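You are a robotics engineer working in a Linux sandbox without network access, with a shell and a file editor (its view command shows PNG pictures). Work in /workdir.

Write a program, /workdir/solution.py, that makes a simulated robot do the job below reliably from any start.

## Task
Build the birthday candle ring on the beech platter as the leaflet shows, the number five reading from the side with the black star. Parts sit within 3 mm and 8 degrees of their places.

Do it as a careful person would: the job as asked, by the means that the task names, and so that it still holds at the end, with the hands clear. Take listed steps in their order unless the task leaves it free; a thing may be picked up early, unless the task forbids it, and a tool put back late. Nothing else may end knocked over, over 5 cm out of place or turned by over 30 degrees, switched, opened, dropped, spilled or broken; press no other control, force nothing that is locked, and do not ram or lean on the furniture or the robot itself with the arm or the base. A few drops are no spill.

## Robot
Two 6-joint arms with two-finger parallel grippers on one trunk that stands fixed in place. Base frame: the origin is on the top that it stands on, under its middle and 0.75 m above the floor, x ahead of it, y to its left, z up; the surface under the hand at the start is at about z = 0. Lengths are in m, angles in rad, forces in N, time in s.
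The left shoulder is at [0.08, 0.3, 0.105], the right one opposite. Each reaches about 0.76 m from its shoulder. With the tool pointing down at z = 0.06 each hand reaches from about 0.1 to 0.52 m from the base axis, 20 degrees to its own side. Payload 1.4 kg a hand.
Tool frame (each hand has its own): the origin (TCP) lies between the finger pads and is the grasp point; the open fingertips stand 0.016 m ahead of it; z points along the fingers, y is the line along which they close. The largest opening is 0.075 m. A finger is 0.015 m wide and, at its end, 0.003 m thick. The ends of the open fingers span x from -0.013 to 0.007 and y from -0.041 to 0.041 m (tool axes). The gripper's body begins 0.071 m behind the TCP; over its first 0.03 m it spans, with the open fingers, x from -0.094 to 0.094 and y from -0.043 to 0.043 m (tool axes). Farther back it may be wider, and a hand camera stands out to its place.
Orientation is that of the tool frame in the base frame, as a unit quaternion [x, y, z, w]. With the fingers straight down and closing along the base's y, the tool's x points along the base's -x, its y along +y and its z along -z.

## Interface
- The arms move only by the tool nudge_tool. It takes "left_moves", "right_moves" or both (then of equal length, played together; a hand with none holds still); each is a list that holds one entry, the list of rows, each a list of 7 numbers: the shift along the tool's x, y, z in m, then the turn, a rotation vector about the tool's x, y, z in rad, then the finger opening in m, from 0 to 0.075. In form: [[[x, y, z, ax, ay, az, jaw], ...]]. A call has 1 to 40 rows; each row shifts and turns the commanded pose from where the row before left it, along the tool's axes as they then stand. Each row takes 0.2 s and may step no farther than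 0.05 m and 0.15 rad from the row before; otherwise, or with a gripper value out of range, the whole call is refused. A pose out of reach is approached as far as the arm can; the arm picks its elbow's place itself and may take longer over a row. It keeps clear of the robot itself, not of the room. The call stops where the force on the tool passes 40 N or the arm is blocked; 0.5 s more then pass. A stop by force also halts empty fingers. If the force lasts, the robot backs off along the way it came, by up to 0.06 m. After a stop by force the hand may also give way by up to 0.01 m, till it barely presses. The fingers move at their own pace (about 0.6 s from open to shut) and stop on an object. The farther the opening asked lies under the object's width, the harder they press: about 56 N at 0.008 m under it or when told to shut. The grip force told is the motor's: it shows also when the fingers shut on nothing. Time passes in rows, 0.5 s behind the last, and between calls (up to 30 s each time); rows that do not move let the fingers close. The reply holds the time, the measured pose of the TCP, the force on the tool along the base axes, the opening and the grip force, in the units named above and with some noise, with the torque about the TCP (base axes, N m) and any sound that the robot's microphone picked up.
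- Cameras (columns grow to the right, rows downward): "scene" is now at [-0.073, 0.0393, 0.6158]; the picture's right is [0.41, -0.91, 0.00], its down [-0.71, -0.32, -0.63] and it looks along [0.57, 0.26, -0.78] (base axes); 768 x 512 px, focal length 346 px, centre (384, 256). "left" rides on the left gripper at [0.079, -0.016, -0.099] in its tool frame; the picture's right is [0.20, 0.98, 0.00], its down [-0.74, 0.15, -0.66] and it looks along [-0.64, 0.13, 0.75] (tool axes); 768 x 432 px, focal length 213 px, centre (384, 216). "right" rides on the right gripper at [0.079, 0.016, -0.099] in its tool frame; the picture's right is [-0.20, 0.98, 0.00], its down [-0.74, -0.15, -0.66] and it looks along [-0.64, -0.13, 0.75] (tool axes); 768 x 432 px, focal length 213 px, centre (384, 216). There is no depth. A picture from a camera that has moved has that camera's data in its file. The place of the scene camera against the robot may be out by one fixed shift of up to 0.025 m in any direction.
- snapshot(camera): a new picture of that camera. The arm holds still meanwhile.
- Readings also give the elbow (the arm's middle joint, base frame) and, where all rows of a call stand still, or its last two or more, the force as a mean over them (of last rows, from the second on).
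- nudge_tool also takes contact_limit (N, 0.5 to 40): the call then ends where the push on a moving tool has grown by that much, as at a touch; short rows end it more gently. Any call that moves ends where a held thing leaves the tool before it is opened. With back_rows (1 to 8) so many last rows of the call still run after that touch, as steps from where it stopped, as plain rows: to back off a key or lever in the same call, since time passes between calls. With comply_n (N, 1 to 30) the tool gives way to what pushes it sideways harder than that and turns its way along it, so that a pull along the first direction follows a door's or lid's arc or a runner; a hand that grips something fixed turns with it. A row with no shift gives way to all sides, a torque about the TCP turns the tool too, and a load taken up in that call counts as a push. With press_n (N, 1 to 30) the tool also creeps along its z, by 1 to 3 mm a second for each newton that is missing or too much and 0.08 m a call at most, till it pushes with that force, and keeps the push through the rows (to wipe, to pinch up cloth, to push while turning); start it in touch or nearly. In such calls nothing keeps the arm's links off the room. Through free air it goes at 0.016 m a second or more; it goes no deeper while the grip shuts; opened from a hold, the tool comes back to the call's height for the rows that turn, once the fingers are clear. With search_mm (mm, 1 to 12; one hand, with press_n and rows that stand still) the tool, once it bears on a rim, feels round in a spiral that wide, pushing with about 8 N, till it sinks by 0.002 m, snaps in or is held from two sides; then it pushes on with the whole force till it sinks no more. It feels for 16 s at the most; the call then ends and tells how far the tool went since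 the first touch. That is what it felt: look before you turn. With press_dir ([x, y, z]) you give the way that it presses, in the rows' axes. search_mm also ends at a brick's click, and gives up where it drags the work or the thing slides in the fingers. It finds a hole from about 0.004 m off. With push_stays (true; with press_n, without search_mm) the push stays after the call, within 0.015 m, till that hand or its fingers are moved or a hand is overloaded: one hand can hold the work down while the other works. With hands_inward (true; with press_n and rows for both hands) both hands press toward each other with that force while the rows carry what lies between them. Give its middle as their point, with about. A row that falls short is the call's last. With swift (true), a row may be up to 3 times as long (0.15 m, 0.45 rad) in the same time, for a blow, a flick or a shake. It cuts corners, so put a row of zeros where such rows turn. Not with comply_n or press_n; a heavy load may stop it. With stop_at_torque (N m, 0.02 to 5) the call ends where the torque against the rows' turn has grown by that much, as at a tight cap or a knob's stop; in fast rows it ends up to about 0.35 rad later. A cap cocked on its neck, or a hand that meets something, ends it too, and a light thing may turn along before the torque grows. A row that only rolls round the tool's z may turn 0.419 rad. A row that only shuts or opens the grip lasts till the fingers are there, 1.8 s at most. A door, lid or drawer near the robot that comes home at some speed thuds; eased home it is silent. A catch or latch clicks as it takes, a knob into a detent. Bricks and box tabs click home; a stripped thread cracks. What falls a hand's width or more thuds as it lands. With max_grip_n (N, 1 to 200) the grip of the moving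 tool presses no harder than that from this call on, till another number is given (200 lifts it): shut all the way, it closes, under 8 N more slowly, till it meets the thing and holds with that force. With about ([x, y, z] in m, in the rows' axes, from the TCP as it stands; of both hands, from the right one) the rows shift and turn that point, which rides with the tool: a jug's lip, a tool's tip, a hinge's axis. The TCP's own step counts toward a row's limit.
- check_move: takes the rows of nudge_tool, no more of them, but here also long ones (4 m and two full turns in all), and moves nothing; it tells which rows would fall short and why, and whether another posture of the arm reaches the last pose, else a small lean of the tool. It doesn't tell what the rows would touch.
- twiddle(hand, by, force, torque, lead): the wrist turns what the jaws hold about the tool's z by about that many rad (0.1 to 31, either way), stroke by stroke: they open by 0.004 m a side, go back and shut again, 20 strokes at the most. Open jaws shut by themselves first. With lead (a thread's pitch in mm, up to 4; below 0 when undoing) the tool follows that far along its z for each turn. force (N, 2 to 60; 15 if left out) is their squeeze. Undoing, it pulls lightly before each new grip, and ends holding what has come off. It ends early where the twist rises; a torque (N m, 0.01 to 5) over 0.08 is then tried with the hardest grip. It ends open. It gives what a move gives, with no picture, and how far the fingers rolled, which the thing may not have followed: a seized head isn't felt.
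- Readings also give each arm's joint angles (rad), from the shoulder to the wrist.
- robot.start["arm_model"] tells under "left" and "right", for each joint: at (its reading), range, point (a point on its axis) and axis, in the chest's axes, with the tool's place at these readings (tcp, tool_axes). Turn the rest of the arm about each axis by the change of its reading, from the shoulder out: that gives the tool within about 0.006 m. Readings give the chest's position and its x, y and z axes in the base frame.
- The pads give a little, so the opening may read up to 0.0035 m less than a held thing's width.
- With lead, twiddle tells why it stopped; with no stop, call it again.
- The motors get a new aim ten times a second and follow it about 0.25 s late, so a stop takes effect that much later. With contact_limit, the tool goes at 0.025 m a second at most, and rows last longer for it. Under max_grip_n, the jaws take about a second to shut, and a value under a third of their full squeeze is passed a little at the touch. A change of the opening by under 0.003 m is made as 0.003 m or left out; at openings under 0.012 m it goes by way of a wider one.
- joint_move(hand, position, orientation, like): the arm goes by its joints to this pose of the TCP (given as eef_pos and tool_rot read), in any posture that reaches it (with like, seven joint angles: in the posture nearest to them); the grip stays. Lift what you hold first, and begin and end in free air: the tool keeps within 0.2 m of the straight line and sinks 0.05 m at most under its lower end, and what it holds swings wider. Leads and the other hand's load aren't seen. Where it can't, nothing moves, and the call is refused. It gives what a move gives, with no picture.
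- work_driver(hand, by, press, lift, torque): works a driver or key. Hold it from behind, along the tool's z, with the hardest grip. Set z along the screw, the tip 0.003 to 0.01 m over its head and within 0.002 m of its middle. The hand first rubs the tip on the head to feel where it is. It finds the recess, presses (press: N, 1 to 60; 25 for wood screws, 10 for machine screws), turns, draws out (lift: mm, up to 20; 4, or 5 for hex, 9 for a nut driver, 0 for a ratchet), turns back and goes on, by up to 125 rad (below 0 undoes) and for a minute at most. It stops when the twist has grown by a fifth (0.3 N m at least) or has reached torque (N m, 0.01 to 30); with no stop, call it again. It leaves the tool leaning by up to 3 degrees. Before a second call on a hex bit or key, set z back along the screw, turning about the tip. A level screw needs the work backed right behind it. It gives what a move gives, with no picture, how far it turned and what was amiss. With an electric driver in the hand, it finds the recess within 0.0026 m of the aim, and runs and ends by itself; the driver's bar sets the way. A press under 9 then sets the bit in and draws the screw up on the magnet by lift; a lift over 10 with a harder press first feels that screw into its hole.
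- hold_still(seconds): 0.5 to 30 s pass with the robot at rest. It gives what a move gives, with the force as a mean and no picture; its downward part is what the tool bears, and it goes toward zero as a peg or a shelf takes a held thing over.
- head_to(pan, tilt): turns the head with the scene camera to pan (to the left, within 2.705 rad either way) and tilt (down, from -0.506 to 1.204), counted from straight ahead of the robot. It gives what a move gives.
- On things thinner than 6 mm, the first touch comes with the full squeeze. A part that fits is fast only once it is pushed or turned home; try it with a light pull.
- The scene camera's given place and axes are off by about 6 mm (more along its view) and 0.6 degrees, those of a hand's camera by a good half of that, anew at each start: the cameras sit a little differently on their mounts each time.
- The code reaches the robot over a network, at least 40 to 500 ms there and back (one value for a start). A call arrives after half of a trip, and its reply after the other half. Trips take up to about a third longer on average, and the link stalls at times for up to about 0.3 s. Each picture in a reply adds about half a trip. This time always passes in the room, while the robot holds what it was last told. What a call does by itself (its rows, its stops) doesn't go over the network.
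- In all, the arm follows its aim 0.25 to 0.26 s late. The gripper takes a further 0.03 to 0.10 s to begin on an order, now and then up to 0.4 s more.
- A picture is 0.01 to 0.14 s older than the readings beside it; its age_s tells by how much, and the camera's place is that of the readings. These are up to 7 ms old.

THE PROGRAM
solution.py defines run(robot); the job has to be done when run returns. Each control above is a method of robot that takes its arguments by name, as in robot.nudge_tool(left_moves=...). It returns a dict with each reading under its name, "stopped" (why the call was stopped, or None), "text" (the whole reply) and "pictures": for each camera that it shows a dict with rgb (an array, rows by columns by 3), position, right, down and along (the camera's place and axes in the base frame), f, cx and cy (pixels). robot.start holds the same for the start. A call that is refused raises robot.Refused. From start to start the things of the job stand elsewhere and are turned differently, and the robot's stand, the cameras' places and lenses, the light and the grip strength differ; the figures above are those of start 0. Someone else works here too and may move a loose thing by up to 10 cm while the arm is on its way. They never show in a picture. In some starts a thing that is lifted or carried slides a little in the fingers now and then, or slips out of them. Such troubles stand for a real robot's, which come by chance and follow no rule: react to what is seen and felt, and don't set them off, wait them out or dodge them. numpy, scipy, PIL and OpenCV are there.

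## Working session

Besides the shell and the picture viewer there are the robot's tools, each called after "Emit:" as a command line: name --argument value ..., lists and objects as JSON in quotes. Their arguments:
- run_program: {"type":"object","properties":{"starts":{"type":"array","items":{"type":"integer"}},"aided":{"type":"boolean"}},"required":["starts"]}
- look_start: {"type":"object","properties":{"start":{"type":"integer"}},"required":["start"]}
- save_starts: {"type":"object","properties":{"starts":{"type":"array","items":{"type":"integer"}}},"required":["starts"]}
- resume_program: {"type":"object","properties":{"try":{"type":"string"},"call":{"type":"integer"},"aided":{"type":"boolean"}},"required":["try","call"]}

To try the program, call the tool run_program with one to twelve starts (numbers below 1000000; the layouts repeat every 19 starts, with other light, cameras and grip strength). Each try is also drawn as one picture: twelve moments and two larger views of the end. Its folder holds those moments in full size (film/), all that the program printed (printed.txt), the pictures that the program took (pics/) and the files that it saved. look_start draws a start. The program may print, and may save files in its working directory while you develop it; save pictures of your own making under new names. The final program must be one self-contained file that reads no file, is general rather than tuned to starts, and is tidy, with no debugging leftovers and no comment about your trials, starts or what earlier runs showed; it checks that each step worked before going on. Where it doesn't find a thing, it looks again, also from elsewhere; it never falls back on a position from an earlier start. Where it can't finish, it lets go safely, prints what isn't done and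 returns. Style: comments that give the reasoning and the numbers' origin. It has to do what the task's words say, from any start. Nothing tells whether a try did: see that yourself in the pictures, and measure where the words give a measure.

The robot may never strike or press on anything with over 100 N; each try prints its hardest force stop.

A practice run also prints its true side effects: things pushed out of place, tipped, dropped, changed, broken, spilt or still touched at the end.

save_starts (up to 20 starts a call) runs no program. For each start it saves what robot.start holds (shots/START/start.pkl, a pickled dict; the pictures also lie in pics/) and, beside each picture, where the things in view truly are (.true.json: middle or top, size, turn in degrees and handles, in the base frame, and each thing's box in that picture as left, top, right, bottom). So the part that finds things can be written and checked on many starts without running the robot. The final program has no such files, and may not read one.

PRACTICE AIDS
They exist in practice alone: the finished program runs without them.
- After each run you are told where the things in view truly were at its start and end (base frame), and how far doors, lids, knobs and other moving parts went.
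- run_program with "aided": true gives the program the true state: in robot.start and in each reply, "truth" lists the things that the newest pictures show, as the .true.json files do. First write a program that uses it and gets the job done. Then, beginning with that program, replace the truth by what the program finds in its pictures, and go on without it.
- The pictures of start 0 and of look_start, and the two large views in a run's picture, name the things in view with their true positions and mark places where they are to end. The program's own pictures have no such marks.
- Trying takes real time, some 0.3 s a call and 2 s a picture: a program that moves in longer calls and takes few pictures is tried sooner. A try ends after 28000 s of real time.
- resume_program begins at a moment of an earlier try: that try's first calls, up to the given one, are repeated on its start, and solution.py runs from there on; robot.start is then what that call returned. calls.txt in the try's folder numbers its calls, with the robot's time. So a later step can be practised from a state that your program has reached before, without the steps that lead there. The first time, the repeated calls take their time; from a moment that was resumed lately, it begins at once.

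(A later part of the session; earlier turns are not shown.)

```bash
cd /workdir; cat src/45_finding.py
```

```text
# ======================================================================================
# Finding parts. Several pictures vote on where in space each paint is; the poses that fill
# those places best are then fitted by their edges, and the edges decide.
# ======================================================================================

# Colours are taken as log(red/green) and log(green/blue), which light and shade leave alone. A camera's
# cast is taken out by the board, which lies at BOARD_COLOUR from grey. Paints: hue and its spread
# (degrees) and distance from grey, as measured in the hand cameras' pictures.
BOARD_COLOUR = np.array([0.17, 0.32])
PAINTS = {"red": (-4, 7, 1.2), "orange": (41, 5, 0.95), "brass": (71, 5, 0.86), "wax": (71.5, 3, 0.37),
          "yellow": (81, 4, 1.25), "green": (148, 9, 0.88), "teal": (177, 9, 0.85), "blue": (214, 9, 0.82),
          "purple": (297, 9, 0.78), "pink": (328, 8, 1.02)}
BOARD_POINTS = np.mgrid[-0.15:0.135:0.01, -0.33:0.335:0.01, 0.011:0.012].reshape(3, -1).T


class Colours:
    """How much each pixel of a located view looks like each paint, from 0 to 1."""

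    def __init__(self, view, bodies, cast):
        logs = np.log(cv2.GaussianBlur(view.rgb.astype(np.float32), (0, 0), 0.7) + 8)
        chroma = logs[..., :2] - logs[..., 1:]
        board = view.project(BOARD_POINTS[view.shows(BOARD_POINTS, bodies)])
        self.cast = np.median(view.sample(chroma, board[None])[0], 0) - BOARD_COLOUR if len(board) > 150 else cast
        self.strength, self.hue = cv2.cartToPolar(*(chroma[..., k] - np.float32(self.cast[k]) for k in (0, 1)))

    def __getitem__(self, paint):
        hue, spread, strength = PAINTS[paint]
        off = (wrap(self.hue - hue * DEG) / (spread * DEG)) ** 2 + ((self.strength / strength - 1) / 0.22) ** 2
        return np.minimum(1.5 * np.exp(-0.5 * off), 1)


def sharpness(view, points):
    """1 where a pixel covers 1.2 mm or less, falling off with the pixel's area."""
    return np.minimum(1.2 * MM * view.f / size(points - view.eye), 1) ** 2


def presence(part, view, bodies):
    """How much of the part is in sight (weighed by sharpness), and how much of that shows its paint."""
    points = apply(part.pose, part.kind.core)
    points = points[view.shows(points, [body for body in bodies if body is not part])]
    if not len(points):
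        return 0.0, 0.0
    paint = view.sample(view.colours[part.kind.paint], view.project(points)[None]).mean()
    return len(points) / len(part.kind.core) * sharpness(view, part.middle), paint


def fit_part(part, views, bodies, trust, reaches, guess=None):
    sights = [(view, *view.edges_of(part, bodies)) for view in views]
    centre = pose(part.shape.middle)   # turning about the middle keeps shift and turn apart
    fit = Fit(sights, part.pose @ centre, (part.pose if guess is None else guess) @ centre, trust, reaches)
    fit.pose, fit.askew = fit.pose @ inv(centre), False
    return fit


def height_map(points, bodies, margin):
    """The height of the top that lies under each point, at least `margin` inside that top's outline."""
    heights = np.zeros(len(points))
    for body in bodies:
        for prism in body.shape.prisms:
            inside = prism.outline_distance(apply(inv(body.pose), points)) < -margin
            heights = np.maximum(heights, inside * (body.pose[2, 3] + prism.box[1, 2]))
    return heights


def floors_among(bodies):
    return [body for body in bodies if not isinstance(body, Part) or body.kind in QUARTERS and body.place]


LYING_FLAT = trust_of((2, 2, 0.2), (0.2, 0.2, 4))
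SEATED = trust_of((0.7, 0.7, 0.2), (0.7, 0.7, 4))   # a part has some play in its hole


def drops(kind, T, bodies):
    """How far a part would sink straight down: past edges that it hardly overlaps, or only as far as these.
    A stem finds its hole from some millimetres off."""
    for seat in kind.seats:
        if tilt_of(T) < 10 * DEG and size((T - seat)[:2, 3]) < 4 * MM and T[2, 3] < seat[2, 3] + 7 * MM:
            return [T[2, 3] - seat[2, 3]]
    skin = apply(T, kind.skin)
    return list({(skin[:, 2] - height_map(skin, floors_among(bodies), margin)).min() for margin in (2 * MM, -0.5 * MM)})


def at_rest(part, bodies):
    """The poses near the part's in which it rests flat on whatever is under it."""
    kind = part.kind
    T, rest = max(((T, rest) for T in part.pose @ kind.spins for rest in kind.rests), key=lambda p: p[0][2, :3] @ p[1][2, :3])
    R = T[:3, :3] @ rest[:3, :3].T
    T = level(*part.middle[:2], 0, np.arctan2(R[1, 0] - R[0, 1], R[0, 0] + R[1, 1])) @ rest
    T = shifted(T, (part.middle[2] - apply(T, kind.shape.middle)[2]) * UP)
    return [shifted(T, -drop * UP) for drop in drops(kind, T, bodies)]


def either_end(kind, T):
    """A cup, and a candle that lies, look much the same end over end: T, and for these also T with the
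    thick part where it was and the thin end on the other side."""
    if kind is CUP or kind is CANDLE and tilt_of(T) > 45 * DEG:
        thick = kind.shape.prisms[0]
        return [T, T @ pose((thick.low[2] + thick.high[2]) * UP, ON_HEAD)]
    return [T]


def refit(part, views, bodies, reaches):
    """Fits a loose part near its present pose. It is taken to rest flat, unless it fits clearly better
    askew and then touches the ground."""
    kind, others = part.kind, [body for body in bodies if body is not part]
    part.pose = fit_part(part, views, bodies, trust_of((5, 5, 2), (3, 3, 10)), reaches).pose
    askew = fit_part(part, views, bodies, trust_of((3, 3, 2), (4, 4, 5)), FINE)
    fit = askew
    for _ in range(2):   # the first round may shift it over a hole or an edge
        fit = max((fit_part(Part(kind, T), views, others, LYING_FLAT, FINE[1:]) for T in at_rest(Part(kind, fit.pose), bodies)),
                  key=lambda fit: fit.support)
    if askew.support > fit.support + 0.07 and abs(tilt_of(askew.pose) - tilt_of(fit.pose)) > 2.5 * DEG \
            and np.abs(drops(kind, askew.pose, bodies)).min() < 4 * MM:
        fit = askew
    part.pose, fit.askew = kind.alike(fit.pose, part.pose), fit is askew
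    return fit


def is_free(kind, poses, bodies):
    """Which of the poses don't run into another part."""
    points = apply(poses, kind.core[::4])
    free = np.ones(len(poses), bool)
    for body in bodies:
        if isinstance(body, Part):
            near = size(points[:, 0] - body.middle) < body.shape.radius + 2 * kind.shape.radius
            inside = body.distance(points[near].reshape(-1, 3), 0.005).reshape(-1, points.shape[1]) < 0
            free[near] &= inside.mean(1) < 0.12
    return free


class Votes:
    """The share of the pictures that show each paint at each voxel over and around the board."""

    STEP, CORNER = 0.005, np.array([-0.32, -0.43, 0.0025])
    VOXELS = (np.stack(np.mgrid[:106, :172, :20], -1) * STEP + CORNER).astype(np.float32)

    def __init__(self, paints):
        self.views, self.seen = [], np.zeros(self.VOXELS.shape[:3], np.float32)
        self.sums = {paint: self.seen.copy() for paint in paints}

    def add(self, view):
        height, width = view.rgb.shape[:2]
        rays = view.rays(np.stack(np.meshgrid(np.arange(2, width, 4), np.arange(2, height, 4)), -1).reshape(-1, 2))
        ground = view.eye + rays * (view.eye[2] - 0.03) / np.maximum(-rays[:, 2:], 0.05)
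        free = cv2.resize(view.shows(ground).reshape(height // 4, -1).astype(np.float32), (width, height))
        voxels = self.VOXELS.reshape(len(self.VOXELS), -1, 3)
        pixels = view.project(voxels).astype(np.float32)
        weights = (view.sample(free, pixels) * sharpness(view, voxels)).reshape(self.seen.shape)
        self.seen += weights
        for paint, total in self.sums.items():
            total += weights * view.sample(view.colours[paint], pixels).reshape(self.seen.shape)
        self.views.append(view)

    def share(self, paint, points):
        index = np.clip(((points - self.CORNER) / self.STEP + 0.5).astype(int), 0, np.array(self.seen.shape) - 1)
        index = tuple(np.moveaxis(index, -1, 0))
        return self.sums[paint][index] / (self.seen[index] + 0.05)

    def guesses(self, kind, rests, spots):
        """Poses at the spots, in every turn of the rests, with the share of their volume that has the kind's paint."""
        poses = []
        for rest in rests:
            yaws = np.arange(0, 360 / (kind.turns if abs(rest[2, 2]) > 0.99 else 1), 15) * DEG
            turned = (pose(spots[:, None], turn(2, yaws)) @ rest).reshape(-1, 4, 4)
            poses.append(turned[self.share(kind.paint, apply(turned, kind.core[::8])).mean(1) > 0.25])
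        poses = np.concatenate(poses)
        return poses[np.argsort(-self.share(kind.paint, apply(poses, kind.core)).mean(1))]

    def find(self, kind, count, bodies, seats):
        """Up to `count` parts of the kind that aren't among the bodies yet. The seats (pose, least support)
        are tried first, as wax and brass stand out little from wood."""
        found = []
        for seat, least_support in seats:
            others = bodies + found
            views = self.best_views(Part(kind, seat), others)
            fits = [fit_part(Part(kind, T), views, others, SEATED, (3,) + FINE) for T in either_end(kind, seat)]
            if fits[0].support > fits[-1].support - 0.03:
                found += self.accepted(kind, fits[:1], others, least_support)
        marked = (self.sums[kind.paint] > 0.5 * (self.seen + 0.05)).any(2).astype(np.uint8)
        spots = self.VOXELS[cv2.dilate(marked, np.ones((3, 3), np.uint8)) > 0, 0] * (1, 1, 0)
        spots = np.unique(np.vstack([spots + height_map(spots, floors_among(bodies), margin)[:, None] * UP
                                     for margin in (-0.004, 0.004)]), axis=0)
        poses = self.guesses(kind, kind.rests, spots) if len(found) < count else []
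        for _ in range(count + 6):
            if len(found) < count and len(poses):
                poses = poses[is_free(kind, poses, bodies + found)]
            if len(found) >= count or not len(poses):
                break
            middles = apply(poses, kind.shape.middle[None])[:, 0]
            here = size(middles - middles[0]) < 0.8 * kind.shape.radius
            fits = self.fits(kind, poses[here], bodies + found)
            if kind not in QUARTERS and 0.25 < max(fit.support for fit in fits) < 0.6:   # it may lean on something
                near = spots[size((spots - middles[0])[:, :2]) < kind.shape.radius]
                fits += self.fits(kind, self.guesses(kind, kind.leanings, near), bodies + found)
            found += self.accepted(kind, fits, bodies + found, 0.45)
            poses = poses[~here]
        return found[:count]

    def best_views(self, part, bodies):
        return sorted(self.views, key=lambda view: -presence(part, view, bodies)[0])[:4]

    def fits(self, kind, poses, bodies):
        """Edge fits from the first poses of several attitudes."""
        fits, views = [], len(poses) and self.best_views(Part(kind, poses[0]), bodies)
        while len(poses) and len(fits) < 10 and not (fits and fits[-1].support > 0.75 and kind is not CUP):
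            fits.append(refit(Part(kind, poses[0]), views, bodies, (6, 5, 4, 3, 2.5)))
            alike = np.einsum("nij,sij->ns", poses[:, :3, :3], (poses[0] @ kind.spins)[:, :3, :3]).max(1)
            poses = poses[alike < 1 + 2 * np.cos((10 if len(fits) < 3 else 35) * DEG)]
        for fit in sorted(fits, key=lambda fit: -fit.support)[:2]:
            fits += [refit(Part(kind, T), views, bodies, (4, 3, 2.5)) for T in either_end(kind, fit.pose)[1:]]
        return fits

    def accepted(self, kind, fits, bodies, least_support):
        """The part of the best fit, in a list, if edges and paint both bear it out."""
        fit = max(fits, key=lambda fit: (fit.support - 0.08 * fit.askew) * fit.count ** 0.3)
        part = Part(kind, fit.pose)
        sight, paint = np.array([presence(part, view, bodies) for view in self.best_views(part, bodies)]).T
        painted = sight @ paint / (sight.sum() + 0.1)   # wax takes on its neighbours' colours, so edges may make up for it
        sure = fit.support > least_support + 0.08 * fit.askew and painted > (0.35 if fit.support < 0.68 else 0.1)
        return [part] if sure and is_free(kind, part.pose[None], bodies)[0] else []


# The leaflet leans back by 30 degrees. Its origin is the middle of its foot; u runs to the right, v up the sheet (mm).
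LEANING = pose(rotation=turn(1, 30 * DEG))
LEAFLET = Shape([Prism(box(-210, 210, 0, 308), -60, 0, frame=UPRIGHT)], spacing=0.02)
PICTURES = [(u, v) for u in (-135, 0, 135) for v in (50, 135, 223)]
# The dish is shallow, and its rim overhangs.
DISH_RADIUS, DISH_TOP = 225, 62
DISH = Shape([Prism(circle(DISH_RADIUS), 40, DISH_TOP + 2), Prism(circle(DISH_RADIUS - 25), 0, 40)], spacing=0.05)


def find_pattern(views, inner, outer, best, counts):
    """The pose on the table, within `counts` steps of 8 mm, 8 mm and 3 degrees about `best`, at which the
    inner points fall on colour and the outer ones on white or grey; None if they nowhere do."""
    cues = [cv2.GaussianBlur(np.minimum(view.colours.strength, 0.3), (0, 0), 1) / 0.3 for view in views]
    for step, counts in ((8 * MM, counts), (1.5 * MM, np.minimum(counts, 6))):
        grid = np.stack(np.meshgrid(*(np.arange(-n, n + 1) for n in counts)), -1).reshape(-1, 3) * step
        poses, middles, total, seen = best @ pose(grid * (1, 1, 0), turn(2, grid[:, 2] / 0.16)), apply(best, inner), 0, 1
        for view, cue in zip(views, cues):
            weights = view.shows(middles) * sharpness(view, middles)
            inside, outside = (view.sample(cue, view.project(apply(poses, ring))) for ring in (inner, outer))
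            total, seen = total + (inside - outside) @ weights, seen + weights.sum()
        best = poses[total.argmax()]
    return best if total.max() > 0.33 * seen else None


def find_leaflet(views):
    """The leaflet behind the board, by its nine coloured pictures on white paper."""
    rings = [np.vstack([circle(1)[::4] * radius + middle for middle in PICTURES]) for radius in (28, 41)]
    points = [apply(LEANING @ UPRIGHT, np.insert(ring, 2, 0, axis=1) * MM) for ring in rings]
    T = find_pattern(views, *points, level(0.2, -0.05), (8, 18, 5))
    return None if T is None else Body(LEAFLET, T @ LEANING)


def find_dish(views):
    """The wooden dish beyond the board's right end, by its rim."""
    rings = [np.insert(circle(1) * (DISH_RADIUS + aside), 2, DISH_TOP, axis=1) * MM for aside in (-6, 6)]
    T = find_pattern(views, *rings, level(0.08, -0.6), (20, 12, 0))
    return None if T is None else Body(DISH, T)
```

```bash
cd /workdir; cat src/60_arm.py
```

```text
# ======================================================================================
# Moving an arm
# ======================================================================================

class Trouble(Exception):
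    """A step didn't go as planned; the part is looked for and tried again.
    penalty: what it adds to the cost of working that way once more."""

    penalty = 1


class Contact(Trouble):
    def __init__(self):
        super().__init__("the hand met something")


class NoWay(Trouble):
    penalty = 20


FAR = 0.02              # more room than this is as good as any
TALLEST = 0.095         # a candle in its rack, with the wick
ROOM_ON_THE_WAY = 0.012  # the tool trails its command, which cuts corners by about this much
JOINT_SPARE = 0.05      # rad that plans keep from the limits, for corrections
STIFFNESS = 3 / MM       # newtons for each metre that the command lies below what the tool touches
TOUCH = 10              # N; lower contact limits are set off by the joints' friction
PARKED = {"left": np.array([1.6, -0.25, 1.5, 1.48, 0, 0]), "right": np.array([-1.6, -0.25, 1.5, 1.48, 0, 0])}


class Arm:
    """Every move is reckoned from the pose that was last read. The command differs from that by no more
    than friction holds back (1 to 2 mm), so errors don't add up, whatever a stop has done to the command."""

    def __init__(self, cell, hand):
        self.cell, self.hand, self.calibration = cell, hand, Calibration(hand, np.eye(4))
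        self.jaw, self.held, self.plan, self.grip = OPEN, None, None, None   # grip: the held part's pose in the tool's frame
        self.trim = np.zeros(6)   # what the last picture showed beyond the calibration; holds nearby only
        self.target, self.mishaps = np.eye(4), []   # the tool's pose for the work at hand; (such poses, penalty) that failed
        self.q = self.first_q = np.zeros(6)
        self.pictures, self.cast, self.squeezing = 0, np.zeros(2), False

    def read_joints(self, q):
        """The arm stays behind while the swing motor crosses its backlash."""
        self.calibration.slack = np.clip(self.calibration.slack - (q[0] - self.q[0]), -BACKLASH, BACKLASH)
        self.q = q

    def read(self, reply):
        self.read_joints(joints_for(self.hand, read_pose(reply, self.hand)))
        self.gap, self.force = reply[self.hand + "_finger_gap"], np.array(reply[self.hand + "_contact_force"])

    @property
    def other(self):
        return self.cell.arms[self is self.cell.arms[0]]

    @property
    def tool(self):
        return nudged(self.calibration.frames(self.q)[-1], self.trim)

    def joints(self, T):
        return self.calibration.joints(T)

    def balls(self, q, jaw, load=None):
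        """The links' balls and the hand's, with those of a load (given in the tool's frame), at joint angles q."""
        tool, hand, stand = self.calibration.frames(q)[-1], hand_balls(self.hand, jaw), self.cell.stand
        frames = arm_frames(self.hand, joints_for(self.hand, inv(stand) @ tool))
        links = [moved_balls(stand @ frame, balls) for frame, balls in zip(frames, LINK_BALLS)]
        return links, moved_balls(tool, hand if load is None else np.r_[load, hand])

    def load(self):
        if self.held:
            points = apply(self.grip, self.held.kind.skin[::12])
            return np.c_[points, np.full(len(points), 1 * MM)]

    def guard_room(self, q, jaw, other):
        """How far the hand is from being halted by the robot's guard; other: the other arm's joint angles."""
        frames = arm_frames(self.hand, q)
        hand = moved_balls(frames[-1], guarded_hand(self.hand, jaw))
        trunk = GUARDED_TRUNK.distance(hand[..., :3].reshape(-1, 3), 0.1).reshape(hand.shape[:-1]) - hand[..., 3]
        uppers = frames[1], arm_frames(self.other.hand, other)[1]
        return np.min([trunk.min(-1), *(pair_clearance(hand, moved_balls(upper, GUARDED_ARM)) for upper in uppers)], axis=0)

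    def clearance(self, q, jaw, bodies, load=None, other=None):
        """The room that is left at each row of joint angles."""
        other = self.other.q if other is None else other
        links, hand = self.balls(q, jaw, load)
        moving = np.concatenate([links[2], links[3], hand], 1)
        coarse = np.concatenate([hand[:, :-len(PALM_BALLS) - 1:10], hand[:, -len(PALM_BALLS) - 1:]], 1)
        others, other_hand = self.other.balls(other, self.other.jaw)
        others = np.vstack([*others, other_hand[::10], other_hand[-len(PALM_BALLS) - 1:]])
        return np.min([self.cell.clearance(moving, bodies), self.guard_room(q, jaw, other) + 0.01,
                       pair_clearance(coarse, np.concatenate(links[:2], 1)) + 0.002,
                       pair_clearance(np.concatenate([*links[1:], coarse], 1), others) - 0.013], axis=0)

    def send(self, poses, **options):
        """Runs through poses as the robot reads them, from where the tool is. Returns why it stopped, if it did."""
        rows = rows_along([tool_pose(self.hand, self.q), *poses], 0 if self.squeezing else self.jaw)
        for k in range(0, len(rows), 40):
            reply = self.cell.call("nudge_tool", **{self.hand + "_moves": [rows[k:k + 40]]}, **options)
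            if self.held and self.gap < self.jaw - 5 * MM:   # the pads give by up to 3.5 mm
                part, self.held = self.held, None
                self.cell.lose(part)
                raise Trouble(f"the {part.kind.name} has slipped out")
            if reply["stopped"]:
                return reply["stopped"]

    def stay(self, rows, **options):
        return self.send([tool_pose(self.hand, self.q)] * rows, **options)

    def shut(self, force):
        self.squeezing = True
        self.stay(3, max_grip_n=force)

    def open(self, opening):
        self.held, self.squeezing, self.jaw = None, False, min(opening, OPEN)
        self.stay(2)

    def press(self, force, rows, **options):
        """Goes straight down, by 3 mm a row or more, until the tool bears on something with this force."""
        below = tool_pose(self.hand, self.joints(nudged(shifted(self.tool, -0.01 * UP), -self.trim)))
        way = unit((inv(tool_pose(self.hand, self.q)) @ below)[:3, 3])
        self.stay(rows, press_n=force, press_dir=[float(v) for v in way], **options)

    def ease(self, force):
        """Takes back a push of this force."""
        self.slide(shifted(self.tool, force / STIFFNESS * UP))

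    def slide(self, T, pace=0.012, **options):
        """Straight to the true pose T, at `pace` metres a row."""
        goal = self.joints(nudged(T, -self.trim))
        if joint_room(goal) < 0.005:
            raise Trouble("out of reach")
        swing = goal[0] - self.q[0]
        if abs(swing) > 0.0005:   # less is 0.2 mm at the tool, and not worth crossing the backlash for
            goal[0] += self.calibration.slack + BACKLASH * np.sign(swing)
        return self.send(straight(tool_pose(self.hand, self.q), tool_pose(self.hand, goal), pace, 0.08)[1:], **options)

    def feel(self, T):
        """Straight to T, but no farther than a touch. With the arm stretched, friction alone may set off the
        stop, so a stop is tried again with a higher limit. A free move ends up to 3 mm off."""
        for limit in (TOUCH, 1.5 * TOUCH, 1.5 * TOUCH, 1.5 * TOUCH):
            before = self.tool
            stopped = self.slide(T, 0.005, contact_limit=limit)
            if not stopped or size(step_to(before, self.tool)[:3]) < 1.5 * MM and limit > TOUCH:
                break
        if size(step_to(self.tool, T)[:3]) > (2 if stopped else 6) * MM:
            raise Contact()

    def miss(self, T, points):
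        """How far the points (in the tool's frame) are from where they would be with the tool at T; height counts less."""
        return size((apply(T, points) - apply(self.tool, points)) * (1, 1, 0.3)).max()

    def settle(self, T, within, points=np.zeros((1, 3))):
        """Brings the tool to T. The joints stick and slip, so full corrections of under 1.5 mm would hunt about the goal."""
        for _ in range(6):
            miss, step = self.miss(T, points), step_to(self.tool, T)
            if miss < within and size(step[3:]) < 0.8 * DEG:
                return
            if self.slide(nudged(self.tool, step * (1 if miss > 1.5 * MM else 0.7))) or self.force[2] > 1.5 * TOUCH:
                raise Contact()

    def raised(self, q, lift):
        """Joint angles with the TCP higher up. Where the joints need it, the hand tips about the TCP, in the
        arm's plane, and comes in toward the shoulder."""
        if not lift:
            return q
        tips, inward = np.mgrid[-20 * DEG:70 * DEG:2.5 * DEG, 0:0.09:0.004].reshape(2, -1)
        tool, plane = tool_pose(self.hand, q), turn(2, q[0])
        up = joints_for(self.hand, pose(tool[:3, 3] + lift * UP - inward[:, None] * plane[:, 0],
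                                        plane @ turn(1, -tips) @ plane.T @ tool[:3, :3]))
        lack = np.maximum(JOINT_SPARE - joint_room(up), 0)
        return up[np.argmin(lack / 0.001 + np.abs(tips) / (30 * DEG) + inward / 0.01)]

    def path(self, stops, pace):
        """Joint angles on straight lines between the stops, close enough for rows of nudge_tool."""
        legs = []
        for a, b in zip(stops, stops[1:]):
            poses = tool_pose(self.hand, np.linspace(a, b, 9))
            steps = np.array([step_to(A, B) for A, B in zip(poses, poses[1:])])
            count = 8 * max(size(steps[:, :3]).max() / pace, size(steps[:, 3:]).max() / (4 * pace))
            legs.append(np.linspace(a, b, int(count) + 2)[1:])
        return np.vstack(legs)

    def is_barred(self, path):
        """Whether the robot's guard would halt the arm on its way through these joint angles."""
        poses = tool_pose(self.hand, path[np.linspace(0, len(path) - 1, min(len(path), 40)).round().astype(int)])
        rows = rows_along([tool_pose(self.hand, self.q), *poses], self.jaw)
        return "would meet" in self.cell.robot.check_move(**{self.hand + "_moves": [rows]})["text"]

    def routes(self, goal):
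        """Stops on free ways to the goal: arcs, the lowest first, and then detours by random postures."""
        bodies, load, rng = self.cell.obstacles(), self.load(), np.random.default_rng(0)
        ends = self.clearance(np.array([self.q, goal]), self.jaw, bodies, load) - 1 * MM
        heights = (0, 0.025, 0.05, 0.08, 0.12)
        lifts = sorted(((a, b) for a in heights for b in heights),   # tight ends are best left and reached steeply
                       key=lambda pair: sum(pair) + 0.06 * np.sum((ends < ROOM_ON_THE_WAY) & (np.array(pair) == 0)))
        tips = self.calibration.frames(np.array([self.q, goal]))[-1][:, :3, 3]
        if not self.held and size((tips[0] - tips[1])[:2]) > 0.04:   # things may have been moved: over them all is safest
            lifts.insert(0, np.maximum(TALLEST + 0.03 - tips[:, 2], 0))
        for k in range(len(lifts) + 120):
            a, b = lifts[k] if k < len(lifts) else rng.uniform(0, 0.1, 2)
            vias = [self.raised(self.q, a), self.raised(goal, b)]
            if k >= len(lifts):
                middle = (self.q + goal + PARKED[self.hand] * (0, 2, 2, 2, 0, 0)) / (2, 4, 4, 4, 4, 2)
                vias.insert(1, self.raised(np.clip(middle + rng.normal(0, 0.3, 6), JOINT_MIN, JOINT_MAX), 0.01))
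            stops = [self.q, *vias, goal]
            path = self.path(stops, 0.012)
            tips = tool_pose(self.hand, path)[:, :3, 3]
            # Next to the ends there may be little room, but it has to grow on the way.
            needed = np.minimum(ends[0] + 0.12 * size(tips - tips[0]), ends[1] + 0.12 * size(tips - tips[-1]))
            if (self.clearance(path, self.jaw, bodies, load) >= np.minimum(needed, ROOM_ON_THE_WAY)).all():
                yield stops

    def travel(self, goal, *onward):
        """To the joint angles `goal`, by a way on which the robot also lets the arm go onward."""
        for stops in islice(self.routes(goal), 8):
            if not self.is_barred(self.path([*stops, *onward], 0.024)):
                break
        else:
            raise NoWay(f"there is no free way for the {self.hand} arm")
        if np.abs(goal - self.q).max() > 0.02:
            self.trim = np.zeros(6)
            stopped = self.send(tool_pose(self.hand, self.path(stops, 0.024)))
            miss = step_to(tool_pose(self.hand, self.q), tool_pose(self.hand, goal))
            if stopped or size(miss[:3]) > 0.015 or size(miss[3:]) > 5 * DEG:
                raise NoWay(f"the {self.hand} arm didn't get there ({stopped})")

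    def rise(self):
        """Takes the fingertips, or what they hold, straight up to above all loose parts."""
        lift = min(TALLEST + 0.012 - self.balls(self.q, self.jaw, self.load())[1][:, 2].min(), 0.1)
        if lift > 0.005:
            self.send(tool_pose(self.hand, self.path([self.raised(self.q, h) for h in np.linspace(0, lift, 5)], 0.01)))
```

```bash
cd /workdir; cat src/65_cell.py
```

```text
# ======================================================================================
# The workplace: what is known of it, and looking at it
# ======================================================================================

# The back of a chair stands beyond the board's left end. Until they are found, the leaflet counts as a wall
# behind the board and the dish as a block along its right end.
CHAIR = Body(Shape([Prism(box(-330, 500, 425, 800), 0, 140)], spacing=0.05), np.eye(4))
UNSEEN_LEAFLET = Body(LEAFLET, level(0.17, -0.05))
UNSEEN_DISH = Body(Shape([Prism(box(-120, 400, -800, -360), 0, 70)], spacing=0.05), np.eye(4))
ARM_NOISE = np.linalg.inv(trust_of(0.8, 0.3))   # what the calibration leaves unexplained from pose to pose
# Where parts may lie: on and around the board.
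GROUND = np.mgrid[-0.28:0.2:0.04, -0.38:0.4:0.04, 0.02:0.03].reshape(3, -1).T


def board_in(view):
    """The board's pose, but for a half turn: the wood-coloured rectangle in a top view made from the picture."""
    cell, corner = 0.005, np.array([-0.2, -0.8])
    ground = np.concatenate([np.stack(np.mgrid[:200, :380], -1) * cell + corner, np.full((200, 380, 1), BOARD_TOP * MM)], -1)
    red, green, blue = np.moveaxis(np.log(view.sample(view.rgb, view.project(ground)) + 4.0), -1, 0)
    seen = view.shows(ground.reshape(-1, 3)).reshape(red.shape)
    warm, yellow = (c - np.median(c[seen]) for c in (red - green, green - blue))   # most of the room is grey
    wood = (warm > 0.05) & (warm < 0.4) & (yellow > 0.2) & (yellow < 0.9)
    votes, best = (np.where(wood, 1.0, -0.5) * seen).astype(np.float32), None
    offsets = np.stack(np.mgrid[-80:81, -80:81], -1) * cell
    half, middle = (BOARD.shape.high - BOARD.shape.low)[:2] / 2, BOARD.shape.middle * (1, 1, 0)
    for yaw in np.arange(-90, 90, 2) * DEG:
        outside = (np.abs(offsets @ turn(2, yaw)[:2, :2]) - half).max(-1)
        scores = cv2.filter2D(votes, -1, np.where(outside < 0, 1.0, -1.0 * (outside < 0.03)), borderType=cv2.BORDER_CONSTANT)
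        if best is None or scores.max() > best[0]:
            best = scores.max(), corner + cell * np.array(np.unravel_index(scores.argmax(), scores.shape)), yaw
    return [level(*best[1], 0, best[2] + half_turn) @ pose(-middle) for half_turn in (0, np.pi)]


class Cell:
    def __init__(self, robot):
        self.robot = robot
        self.base = self.stand = np.eye(4)   # the robot's place as the head's camera tells it, and as the hands' do
        self.arms = [Arm(self, hand) for hand in HANDS]
        self.platter = Body(PLATTER, np.eye(4))
        self.places, self.parts, self.lost = leaflet_steps(self.platter), [], []
        self.floor = TALLEST   # while parts are being looked for, the hands stay above them all
        self.leaflet, self.dish, self.working = UNSEEN_LEAFLET, UNSEEN_DISH, None
        self.rng = np.random.default_rng(0)
        for arm in self.arms:
            arm.read(robot.start)
            arm.first_q = arm.q

    def handicap(self, arm):
        """Changing arms takes time, and more so the first time."""
        return 0 if arm is self.working else 0.5 if arm.pictures else 1.5

    def call(self, control, **arguments):
        reply = getattr(self.robot, control)(**arguments)
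        for arm in self.arms:
            arm.read(reply)
            if arm.held:
                arm.held.pose = arm.tool @ arm.grip
        return reply

    def bodies(self):
        return [BOARD, self.platter, *self.parts]

    def obstacles(self, *without):
        held = [arm.held for arm in self.arms]
        fixed = [BOARD, self.platter, CHAIR, self.dish, self.leaflet, Body(TRUNK, self.stand)]
        return [body for body in fixed + self.parts if body not in without and body not in held]

    def clearance(self, balls, bodies):
        """The room left by each of a stack of sets of balls."""
        centres, radii = balls[..., :3].reshape(-1, 3), balls[..., 3].ravel()
        room = np.minimum(centres[:, 2] - radii - self.floor, FAR)
        for body in bodies:
            corners = apply(body.pose, np.array(np.meshgrid(*zip(body.shape.low, body.shape.high))).reshape(3, -1).T)
            near = np.flatnonzero(centres[:, 2] - radii < corners[:, 2].max() + FAR)
            for axis in (1, 0):
                beyond = np.abs(centres[near, axis] - corners[:, axis].mean()) - np.ptp(corners[:, axis]) / 2
                near = near[beyond < radii[near] + FAR]
            if len(near):
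                room[near] = np.minimum(room[near], body.distance(centres[near], radii[near].max() + FAR) - radii[near])
        return room.reshape(balls.shape[:-1]).min(-1)

    def robot_balls(self, looking=None):
        """What hides things from the head's camera, or from that of the arm `looking`."""
        balls = []
        for arm in self.arms:
            links, hand = arm.balls(arm.q, arm.gap)
            balls += links[:3] if arm is looking else [*links, hand[::6] + (0, 0, 0, 0.004), hand[-len(PALM_BALLS) - 1:]]
        return np.vstack(balls)

    def locate(self, view, covariance, good_enough):
        """Locates the view's camera. Loose parts are less well known than the board and what is built on it,
        so they serve only where little else is seen."""
        bodies, marks = self.bodies(), [BOARD, *self.riders(self.platter)]
        if sum(len(view.edges_of(mark, bodies, 3)[0]) for mark in marks) < 300:
            marks = [body for body in bodies if all(body is not arm.held for arm in self.arms)]
        return locate_camera(view, marks, bodies, covariance, good_enough)

    def find_kit(self):
        """Folds both arms away from the table, then finds the board with the head's camera, turning the head if need be."""
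        for arm in self.arms:
            folded = PARKED[arm.hand] * (0, 1, 1, 1, 1, 1)
            arm.send(tool_pose(arm.hand, arm.path([arm.q, folded, PARKED[arm.hand]], 0.024)))
        for pan in (None, 0.0, 0.8, -0.8):
            if pan is not None:
                self.call("head_to", pan=pan, tilt=1.0)
            picture = self.robot.snapshot(camera="scene")["pictures"]["scene"]
            camera, balls, found = camera_of(picture), self.robot_balls(), []
            for board in board_in(View(picture, camera, balls)):
                view = View(picture, inv(board) @ camera, moved_balls(inv(board), balls))
                found.append((self.locate(view, np.linalg.inv(trust_of(12, 1)), 0.6), view))
            fit, view = max(found, key=lambda pair: pair[0].support)
            if fit.support > 0.53 and fit.count > 300:
                self.base = self.stand = view.camera @ inv(camera)
                for arm in self.arms:
                    arm.calibration = Calibration(arm.hand, self.base)
                self.working = min(self.arms, key=lambda arm: size(apply(self.base, ARM_BASE[arm.hand])))
                return
        raise Trouble("the board with the platter isn't to be seen")

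    def look_from_head(self):
        picture = self.robot.snapshot(camera="scene")["pictures"]["scene"]
        view = View(picture, self.base @ camera_of(picture), self.robot_balls())
        view.located = self.locate(view, np.linalg.inv(trust_of(12, 0.8)), 0.6).support > 0.45
        view.colours = Colours(view, self.bodies(), np.zeros(2))
        return view

    def look(self, arm):
        """A picture from the arm's camera, with that camera located. It trims the arm's pose and calibration,
        and parts that it shows to be gone are struck off."""
        picture = self.robot.snapshot(camera=arm.hand)["pictures"][arm.hand]
        calibration = arm.calibration
        arm.read_joints(joints_for(arm.hand, camera_of(picture) @ inv(MOUNT[arm.hand])))
        expected, rates = calibration.expect(lambda: calibration.camera(arm.q))
        view = View(picture, expected, self.robot_balls(arm), calibration.mount(), arm.gap)
        known, covariance = arm.pictures > 2, rates @ calibration.covariance @ rates.T + 4 * ARM_NOISE
        fit = self.locate(view, covariance, 0.5 if known else 0.65)
        view.located = fit.support > 0.4 and fit.count > (150 if known else 300)
        if view.located:
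            calibration.learn(expected, rates, fit.pose, ARM_NOISE + 9 * np.linalg.inv(fit.information + np.eye(6)))
            arm.pictures += 1
            if known:
                arm.trim = step_to(calibration.frames(arm.q)[-1], view.camera @ inv(calibration.mount()))
        else:
            view.camera = arm.tool @ calibration.mount()
        if arm.held:
            arm.held.pose = arm.tool @ arm.grip
        view.mount, view.colours = calibration.mount(), Colours(view, self.bodies(), arm.cast)
        arm.cast = view.colours.cast
        for part in [part for part in self.parts if view.located and part is not arm.held]:
            sight, paint = presence(part, view, self.bodies())
            if sight > 0.5 and paint < 0.15 and fit_part(part, [view], self.bodies(), SEATED, FINE).support < 0.25:
                self.lose(part)
        return view

    def riders(self, body):
        """The body and all that has been put on it."""
        above = [place.part for place in self.places if place.part and place.on.part is body]
        return [body] + [rider for part in above for rider in self.riders(part)]

    def track(self, body, views, *searches):
        """Fits the platter, a quarter or a cup, with what stands on it; if the fit is good, moves them all and
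        returns True. searches: (shift in mm that is to be expected, reaches); a later one has to fit clearly better."""
        group = self.riders(body)
        sights = [(view, *view.edges_of(member, self.bodies())) for view in views for member in group]
        fits = [Fit(sights, body.pose, body.pose, trust_of((shift, shift, 0.02), (0.02, 0.02, shift / 2)), reaches)
                for shift, reaches in searches]
        fit = fits[np.argmax([fit.support - 0.05 * k for k, fit in enumerate(fits)])]
        if fit.support > 0.35:
            move = level(*fit.pose[:2, 3], body.pose[2, 3], yaw_of(fit.pose)) @ np.linalg.inv(body.pose)
            for member in group:
                member.pose = move @ member.pose
        return fit.support > 0.35

    def track_platter(self, views):
        return self.track(self.platter, views, (1, (3,) + FINE), (10, COARSE + FINE))

    def lose(self, part):
        """Strikes off a part whose pose is no longer known, and what stood on it."""
        if part in self.parts:
            self.parts.remove(part)
            self.lost.append(part)
        for rider in self.riders(part)[1:]:
            self.lose(rider)
        if part.place:
            part.place.part = part.place = None

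    def learn_mount(self, arm, views):
        """The fingers' outlines show how the camera sits on the hand."""
        nominal, calibration = MOUNT[arm.hand], arm.calibration
        sights = [(View({"rgb": v.rgb, "f": v.f, "cx": v.centre[0] + 0.5, "cy": v.centre[1] + 0.5}, nominal),
                   *finger_edges(nominal, v.gap, 2.5 * MM)) for v in views]
        fit = Fit(sights, nominal, nominal, trust_of(3, 0.3) * len(views), (6, 5, 4, 3) + FINE)
        if fit.support > 0.4:
            expected, rates = calibration.expect(calibration.mount)
            noise = np.linalg.inv(fit.information / len(views) + np.eye(6)) + np.linalg.inv(trust_of(0.2, 0.03))
            calibration.learn(expected, rates, nominal @ inv(fit.pose) @ nominal, noise)

    def look_at(self, arm, points, weights, earlier):
        """Takes the arm to where its camera sees the most of the weighted points, from near by, from another
        side than the earlier views and with enough of the kit in the picture to locate it, and looks."""
        q = self.rng.uniform((-2, -0.9, 0.9, 0.5, -0.7, -1.9), (2, 1.0, 2.6, 1.48, 0.7, 1.9), (6000, 6))
        tools = arm.calibration.frames(q)[-1]
        lowest = 0.11 if arm.pictures > 2 else 0.14   # uncalibrated, the tool may be 25 mm off
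        usable = (tools[:, 2, 3] > lowest) & (tools[:, 2, 3] < 0.22) & (tilt_of(tools) > 130 * DEG)
        q, cameras = q[usable], tools[usable] @ MOUNT[arm.hand]

        def worth(points):
            """1 for a point seen steeply from 0.25 m or less, falling off beyond; 0 behind the hand or outside."""
            x, y, z = np.moveaxis(apply(inv(cameras), points), -1, 0)
            seen = (np.abs(x) < 1.5 * z) & (np.abs(y) < 0.9 * z) & ((y < -0.25 * z) | (np.abs(x) > 0.85 * z))
            distance = size(np.stack([x, y, z], -1))
            return seen * np.minimum(0.25 / distance, 1) ** 2 * np.minimum(1.25 * cameras[:, 2, 3:] / distance, 1)

        kit = worth(np.r_[BOARD.shape.points, PLATTER.points][::60]).mean(1)
        merit = worth(points) @ weights * np.minimum(kit / 0.3, 1) ** 2 * (1 - 0.05 * np.abs(q - arm.q).max(1))
        for view in earlier:
            merit *= 1 - 0.6 * np.exp(-(size(cameras[:, :3, 3] - view.eye) / 0.1) ** 2)
        batches = np.array_split(q[np.argsort(-merit)], 10)   # the best first; the others are seldom needed
        free = (batch[arm.clearance(batch, arm.jaw, self.obstacles(), arm.load()) > 0.015] for batch in batches)
        for goal in islice((goal for batch in free for goal in batch[:3]), 7):
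            try:
                arm.travel(goal)
                return self.look(arm)
            except Trouble:
                continue
        raise Trouble("no place to look from")

    def look_round(self, arm, weights, count):
        """Located views of the ground; its weights fall where it has been seen well."""
        views = []
        while sum(view.located for view in views) < count and len(views) < count + 3:
            views.append(self.look_at(arm, GROUND, weights, views))
            weights *= 1 - 0.8 * views[-1].shows(GROUND) * sharpness(views[-1], GROUND)
        return [view for view in views if view.located]

    def turn_to(self, arm, weights=None):
        """Parks the other arm. If this one hasn't worked yet, it is calibrated by looking round; returns those views."""
        if arm is not self.working:
            self.working.travel(PARKED[self.working.hand])
            self.working = arm
        if arm.pictures > 3:
            return []
        arm.jaw = OPEN
        views = self.look_round(arm, np.ones(len(GROUND)) if weights is None else weights, 5)
        if len(views) < 4:
            raise Trouble(f"the {arm.hand} camera can't make out the board")
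        self.learn_mount(arm, views)
        if not arm.other.pictures:
            self.stand = arm.calibration.stand(arm.first_q)
            arm.other.calibration = Calibration(arm.other.hand, self.stand)
        return views

    def missing(self):
        kinds = [place.kind for place in self.places]
        for part in self.parts:
            kinds.remove(part.kind)
        return kinds

    def search(self):
        """Looks round, first where parts were last seen and then wherever little has been seen, until all are found."""
        self.working.rise()
        self.floor, votes = TALLEST, Votes({kind.paint for kind in self.missing()})
        weights = 0.1 + np.max([size(GROUND - part.middle) < 0.13 for part in self.lost] + [0 * GROUND[:, 0]], 0)
        try:
            for attempt in range(5):
                arm = self.working
                if attempt:
                    arm = max(self.arms, key=lambda arm: weights @ np.exp(-size(GROUND - apply(self.base, ARM_BASE[arm.hand])) / 0.2))
                views = self.turn_to(arm, weights) + self.look_round(arm, weights, 3) + [self.look_from_head()]
                for view in views:
                    if view.located:
                        votes.add(view)
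                self.track_platter(votes.views)
                if self.leaflet is UNSEEN_LEAFLET:
                    self.leaflet = find_leaflet(votes.views) or UNSEEN_LEAFLET
                if self.dish is UNSEEN_DISH:
                    self.dish = find_dish(votes.views) or UNSEEN_DISH
                for kind in dict.fromkeys(self.missing()):
                    if kind.paint in votes.sums:
                        self.find(kind, votes)
                if not any(kind.paint in votes.sums for kind in self.missing()):
                    break
        finally:
            self.floor, self.lost = 0, []

    def find(self, kind, votes):
        places = [place for place in self.places if place.kind is kind and place.is_open]
        seats = [(place.pose, 0.5) for place in places if self.lost] + [(seat, 0.35) for seat in kind.seats if kind.turns > 2]
        for part in votes.find(kind, self.missing().count(kind), self.bodies(), seats):
            self.parts.append(part)
            for place in places:
                if place.takes(part.pose):
                    place.part, part.place = part, place
```

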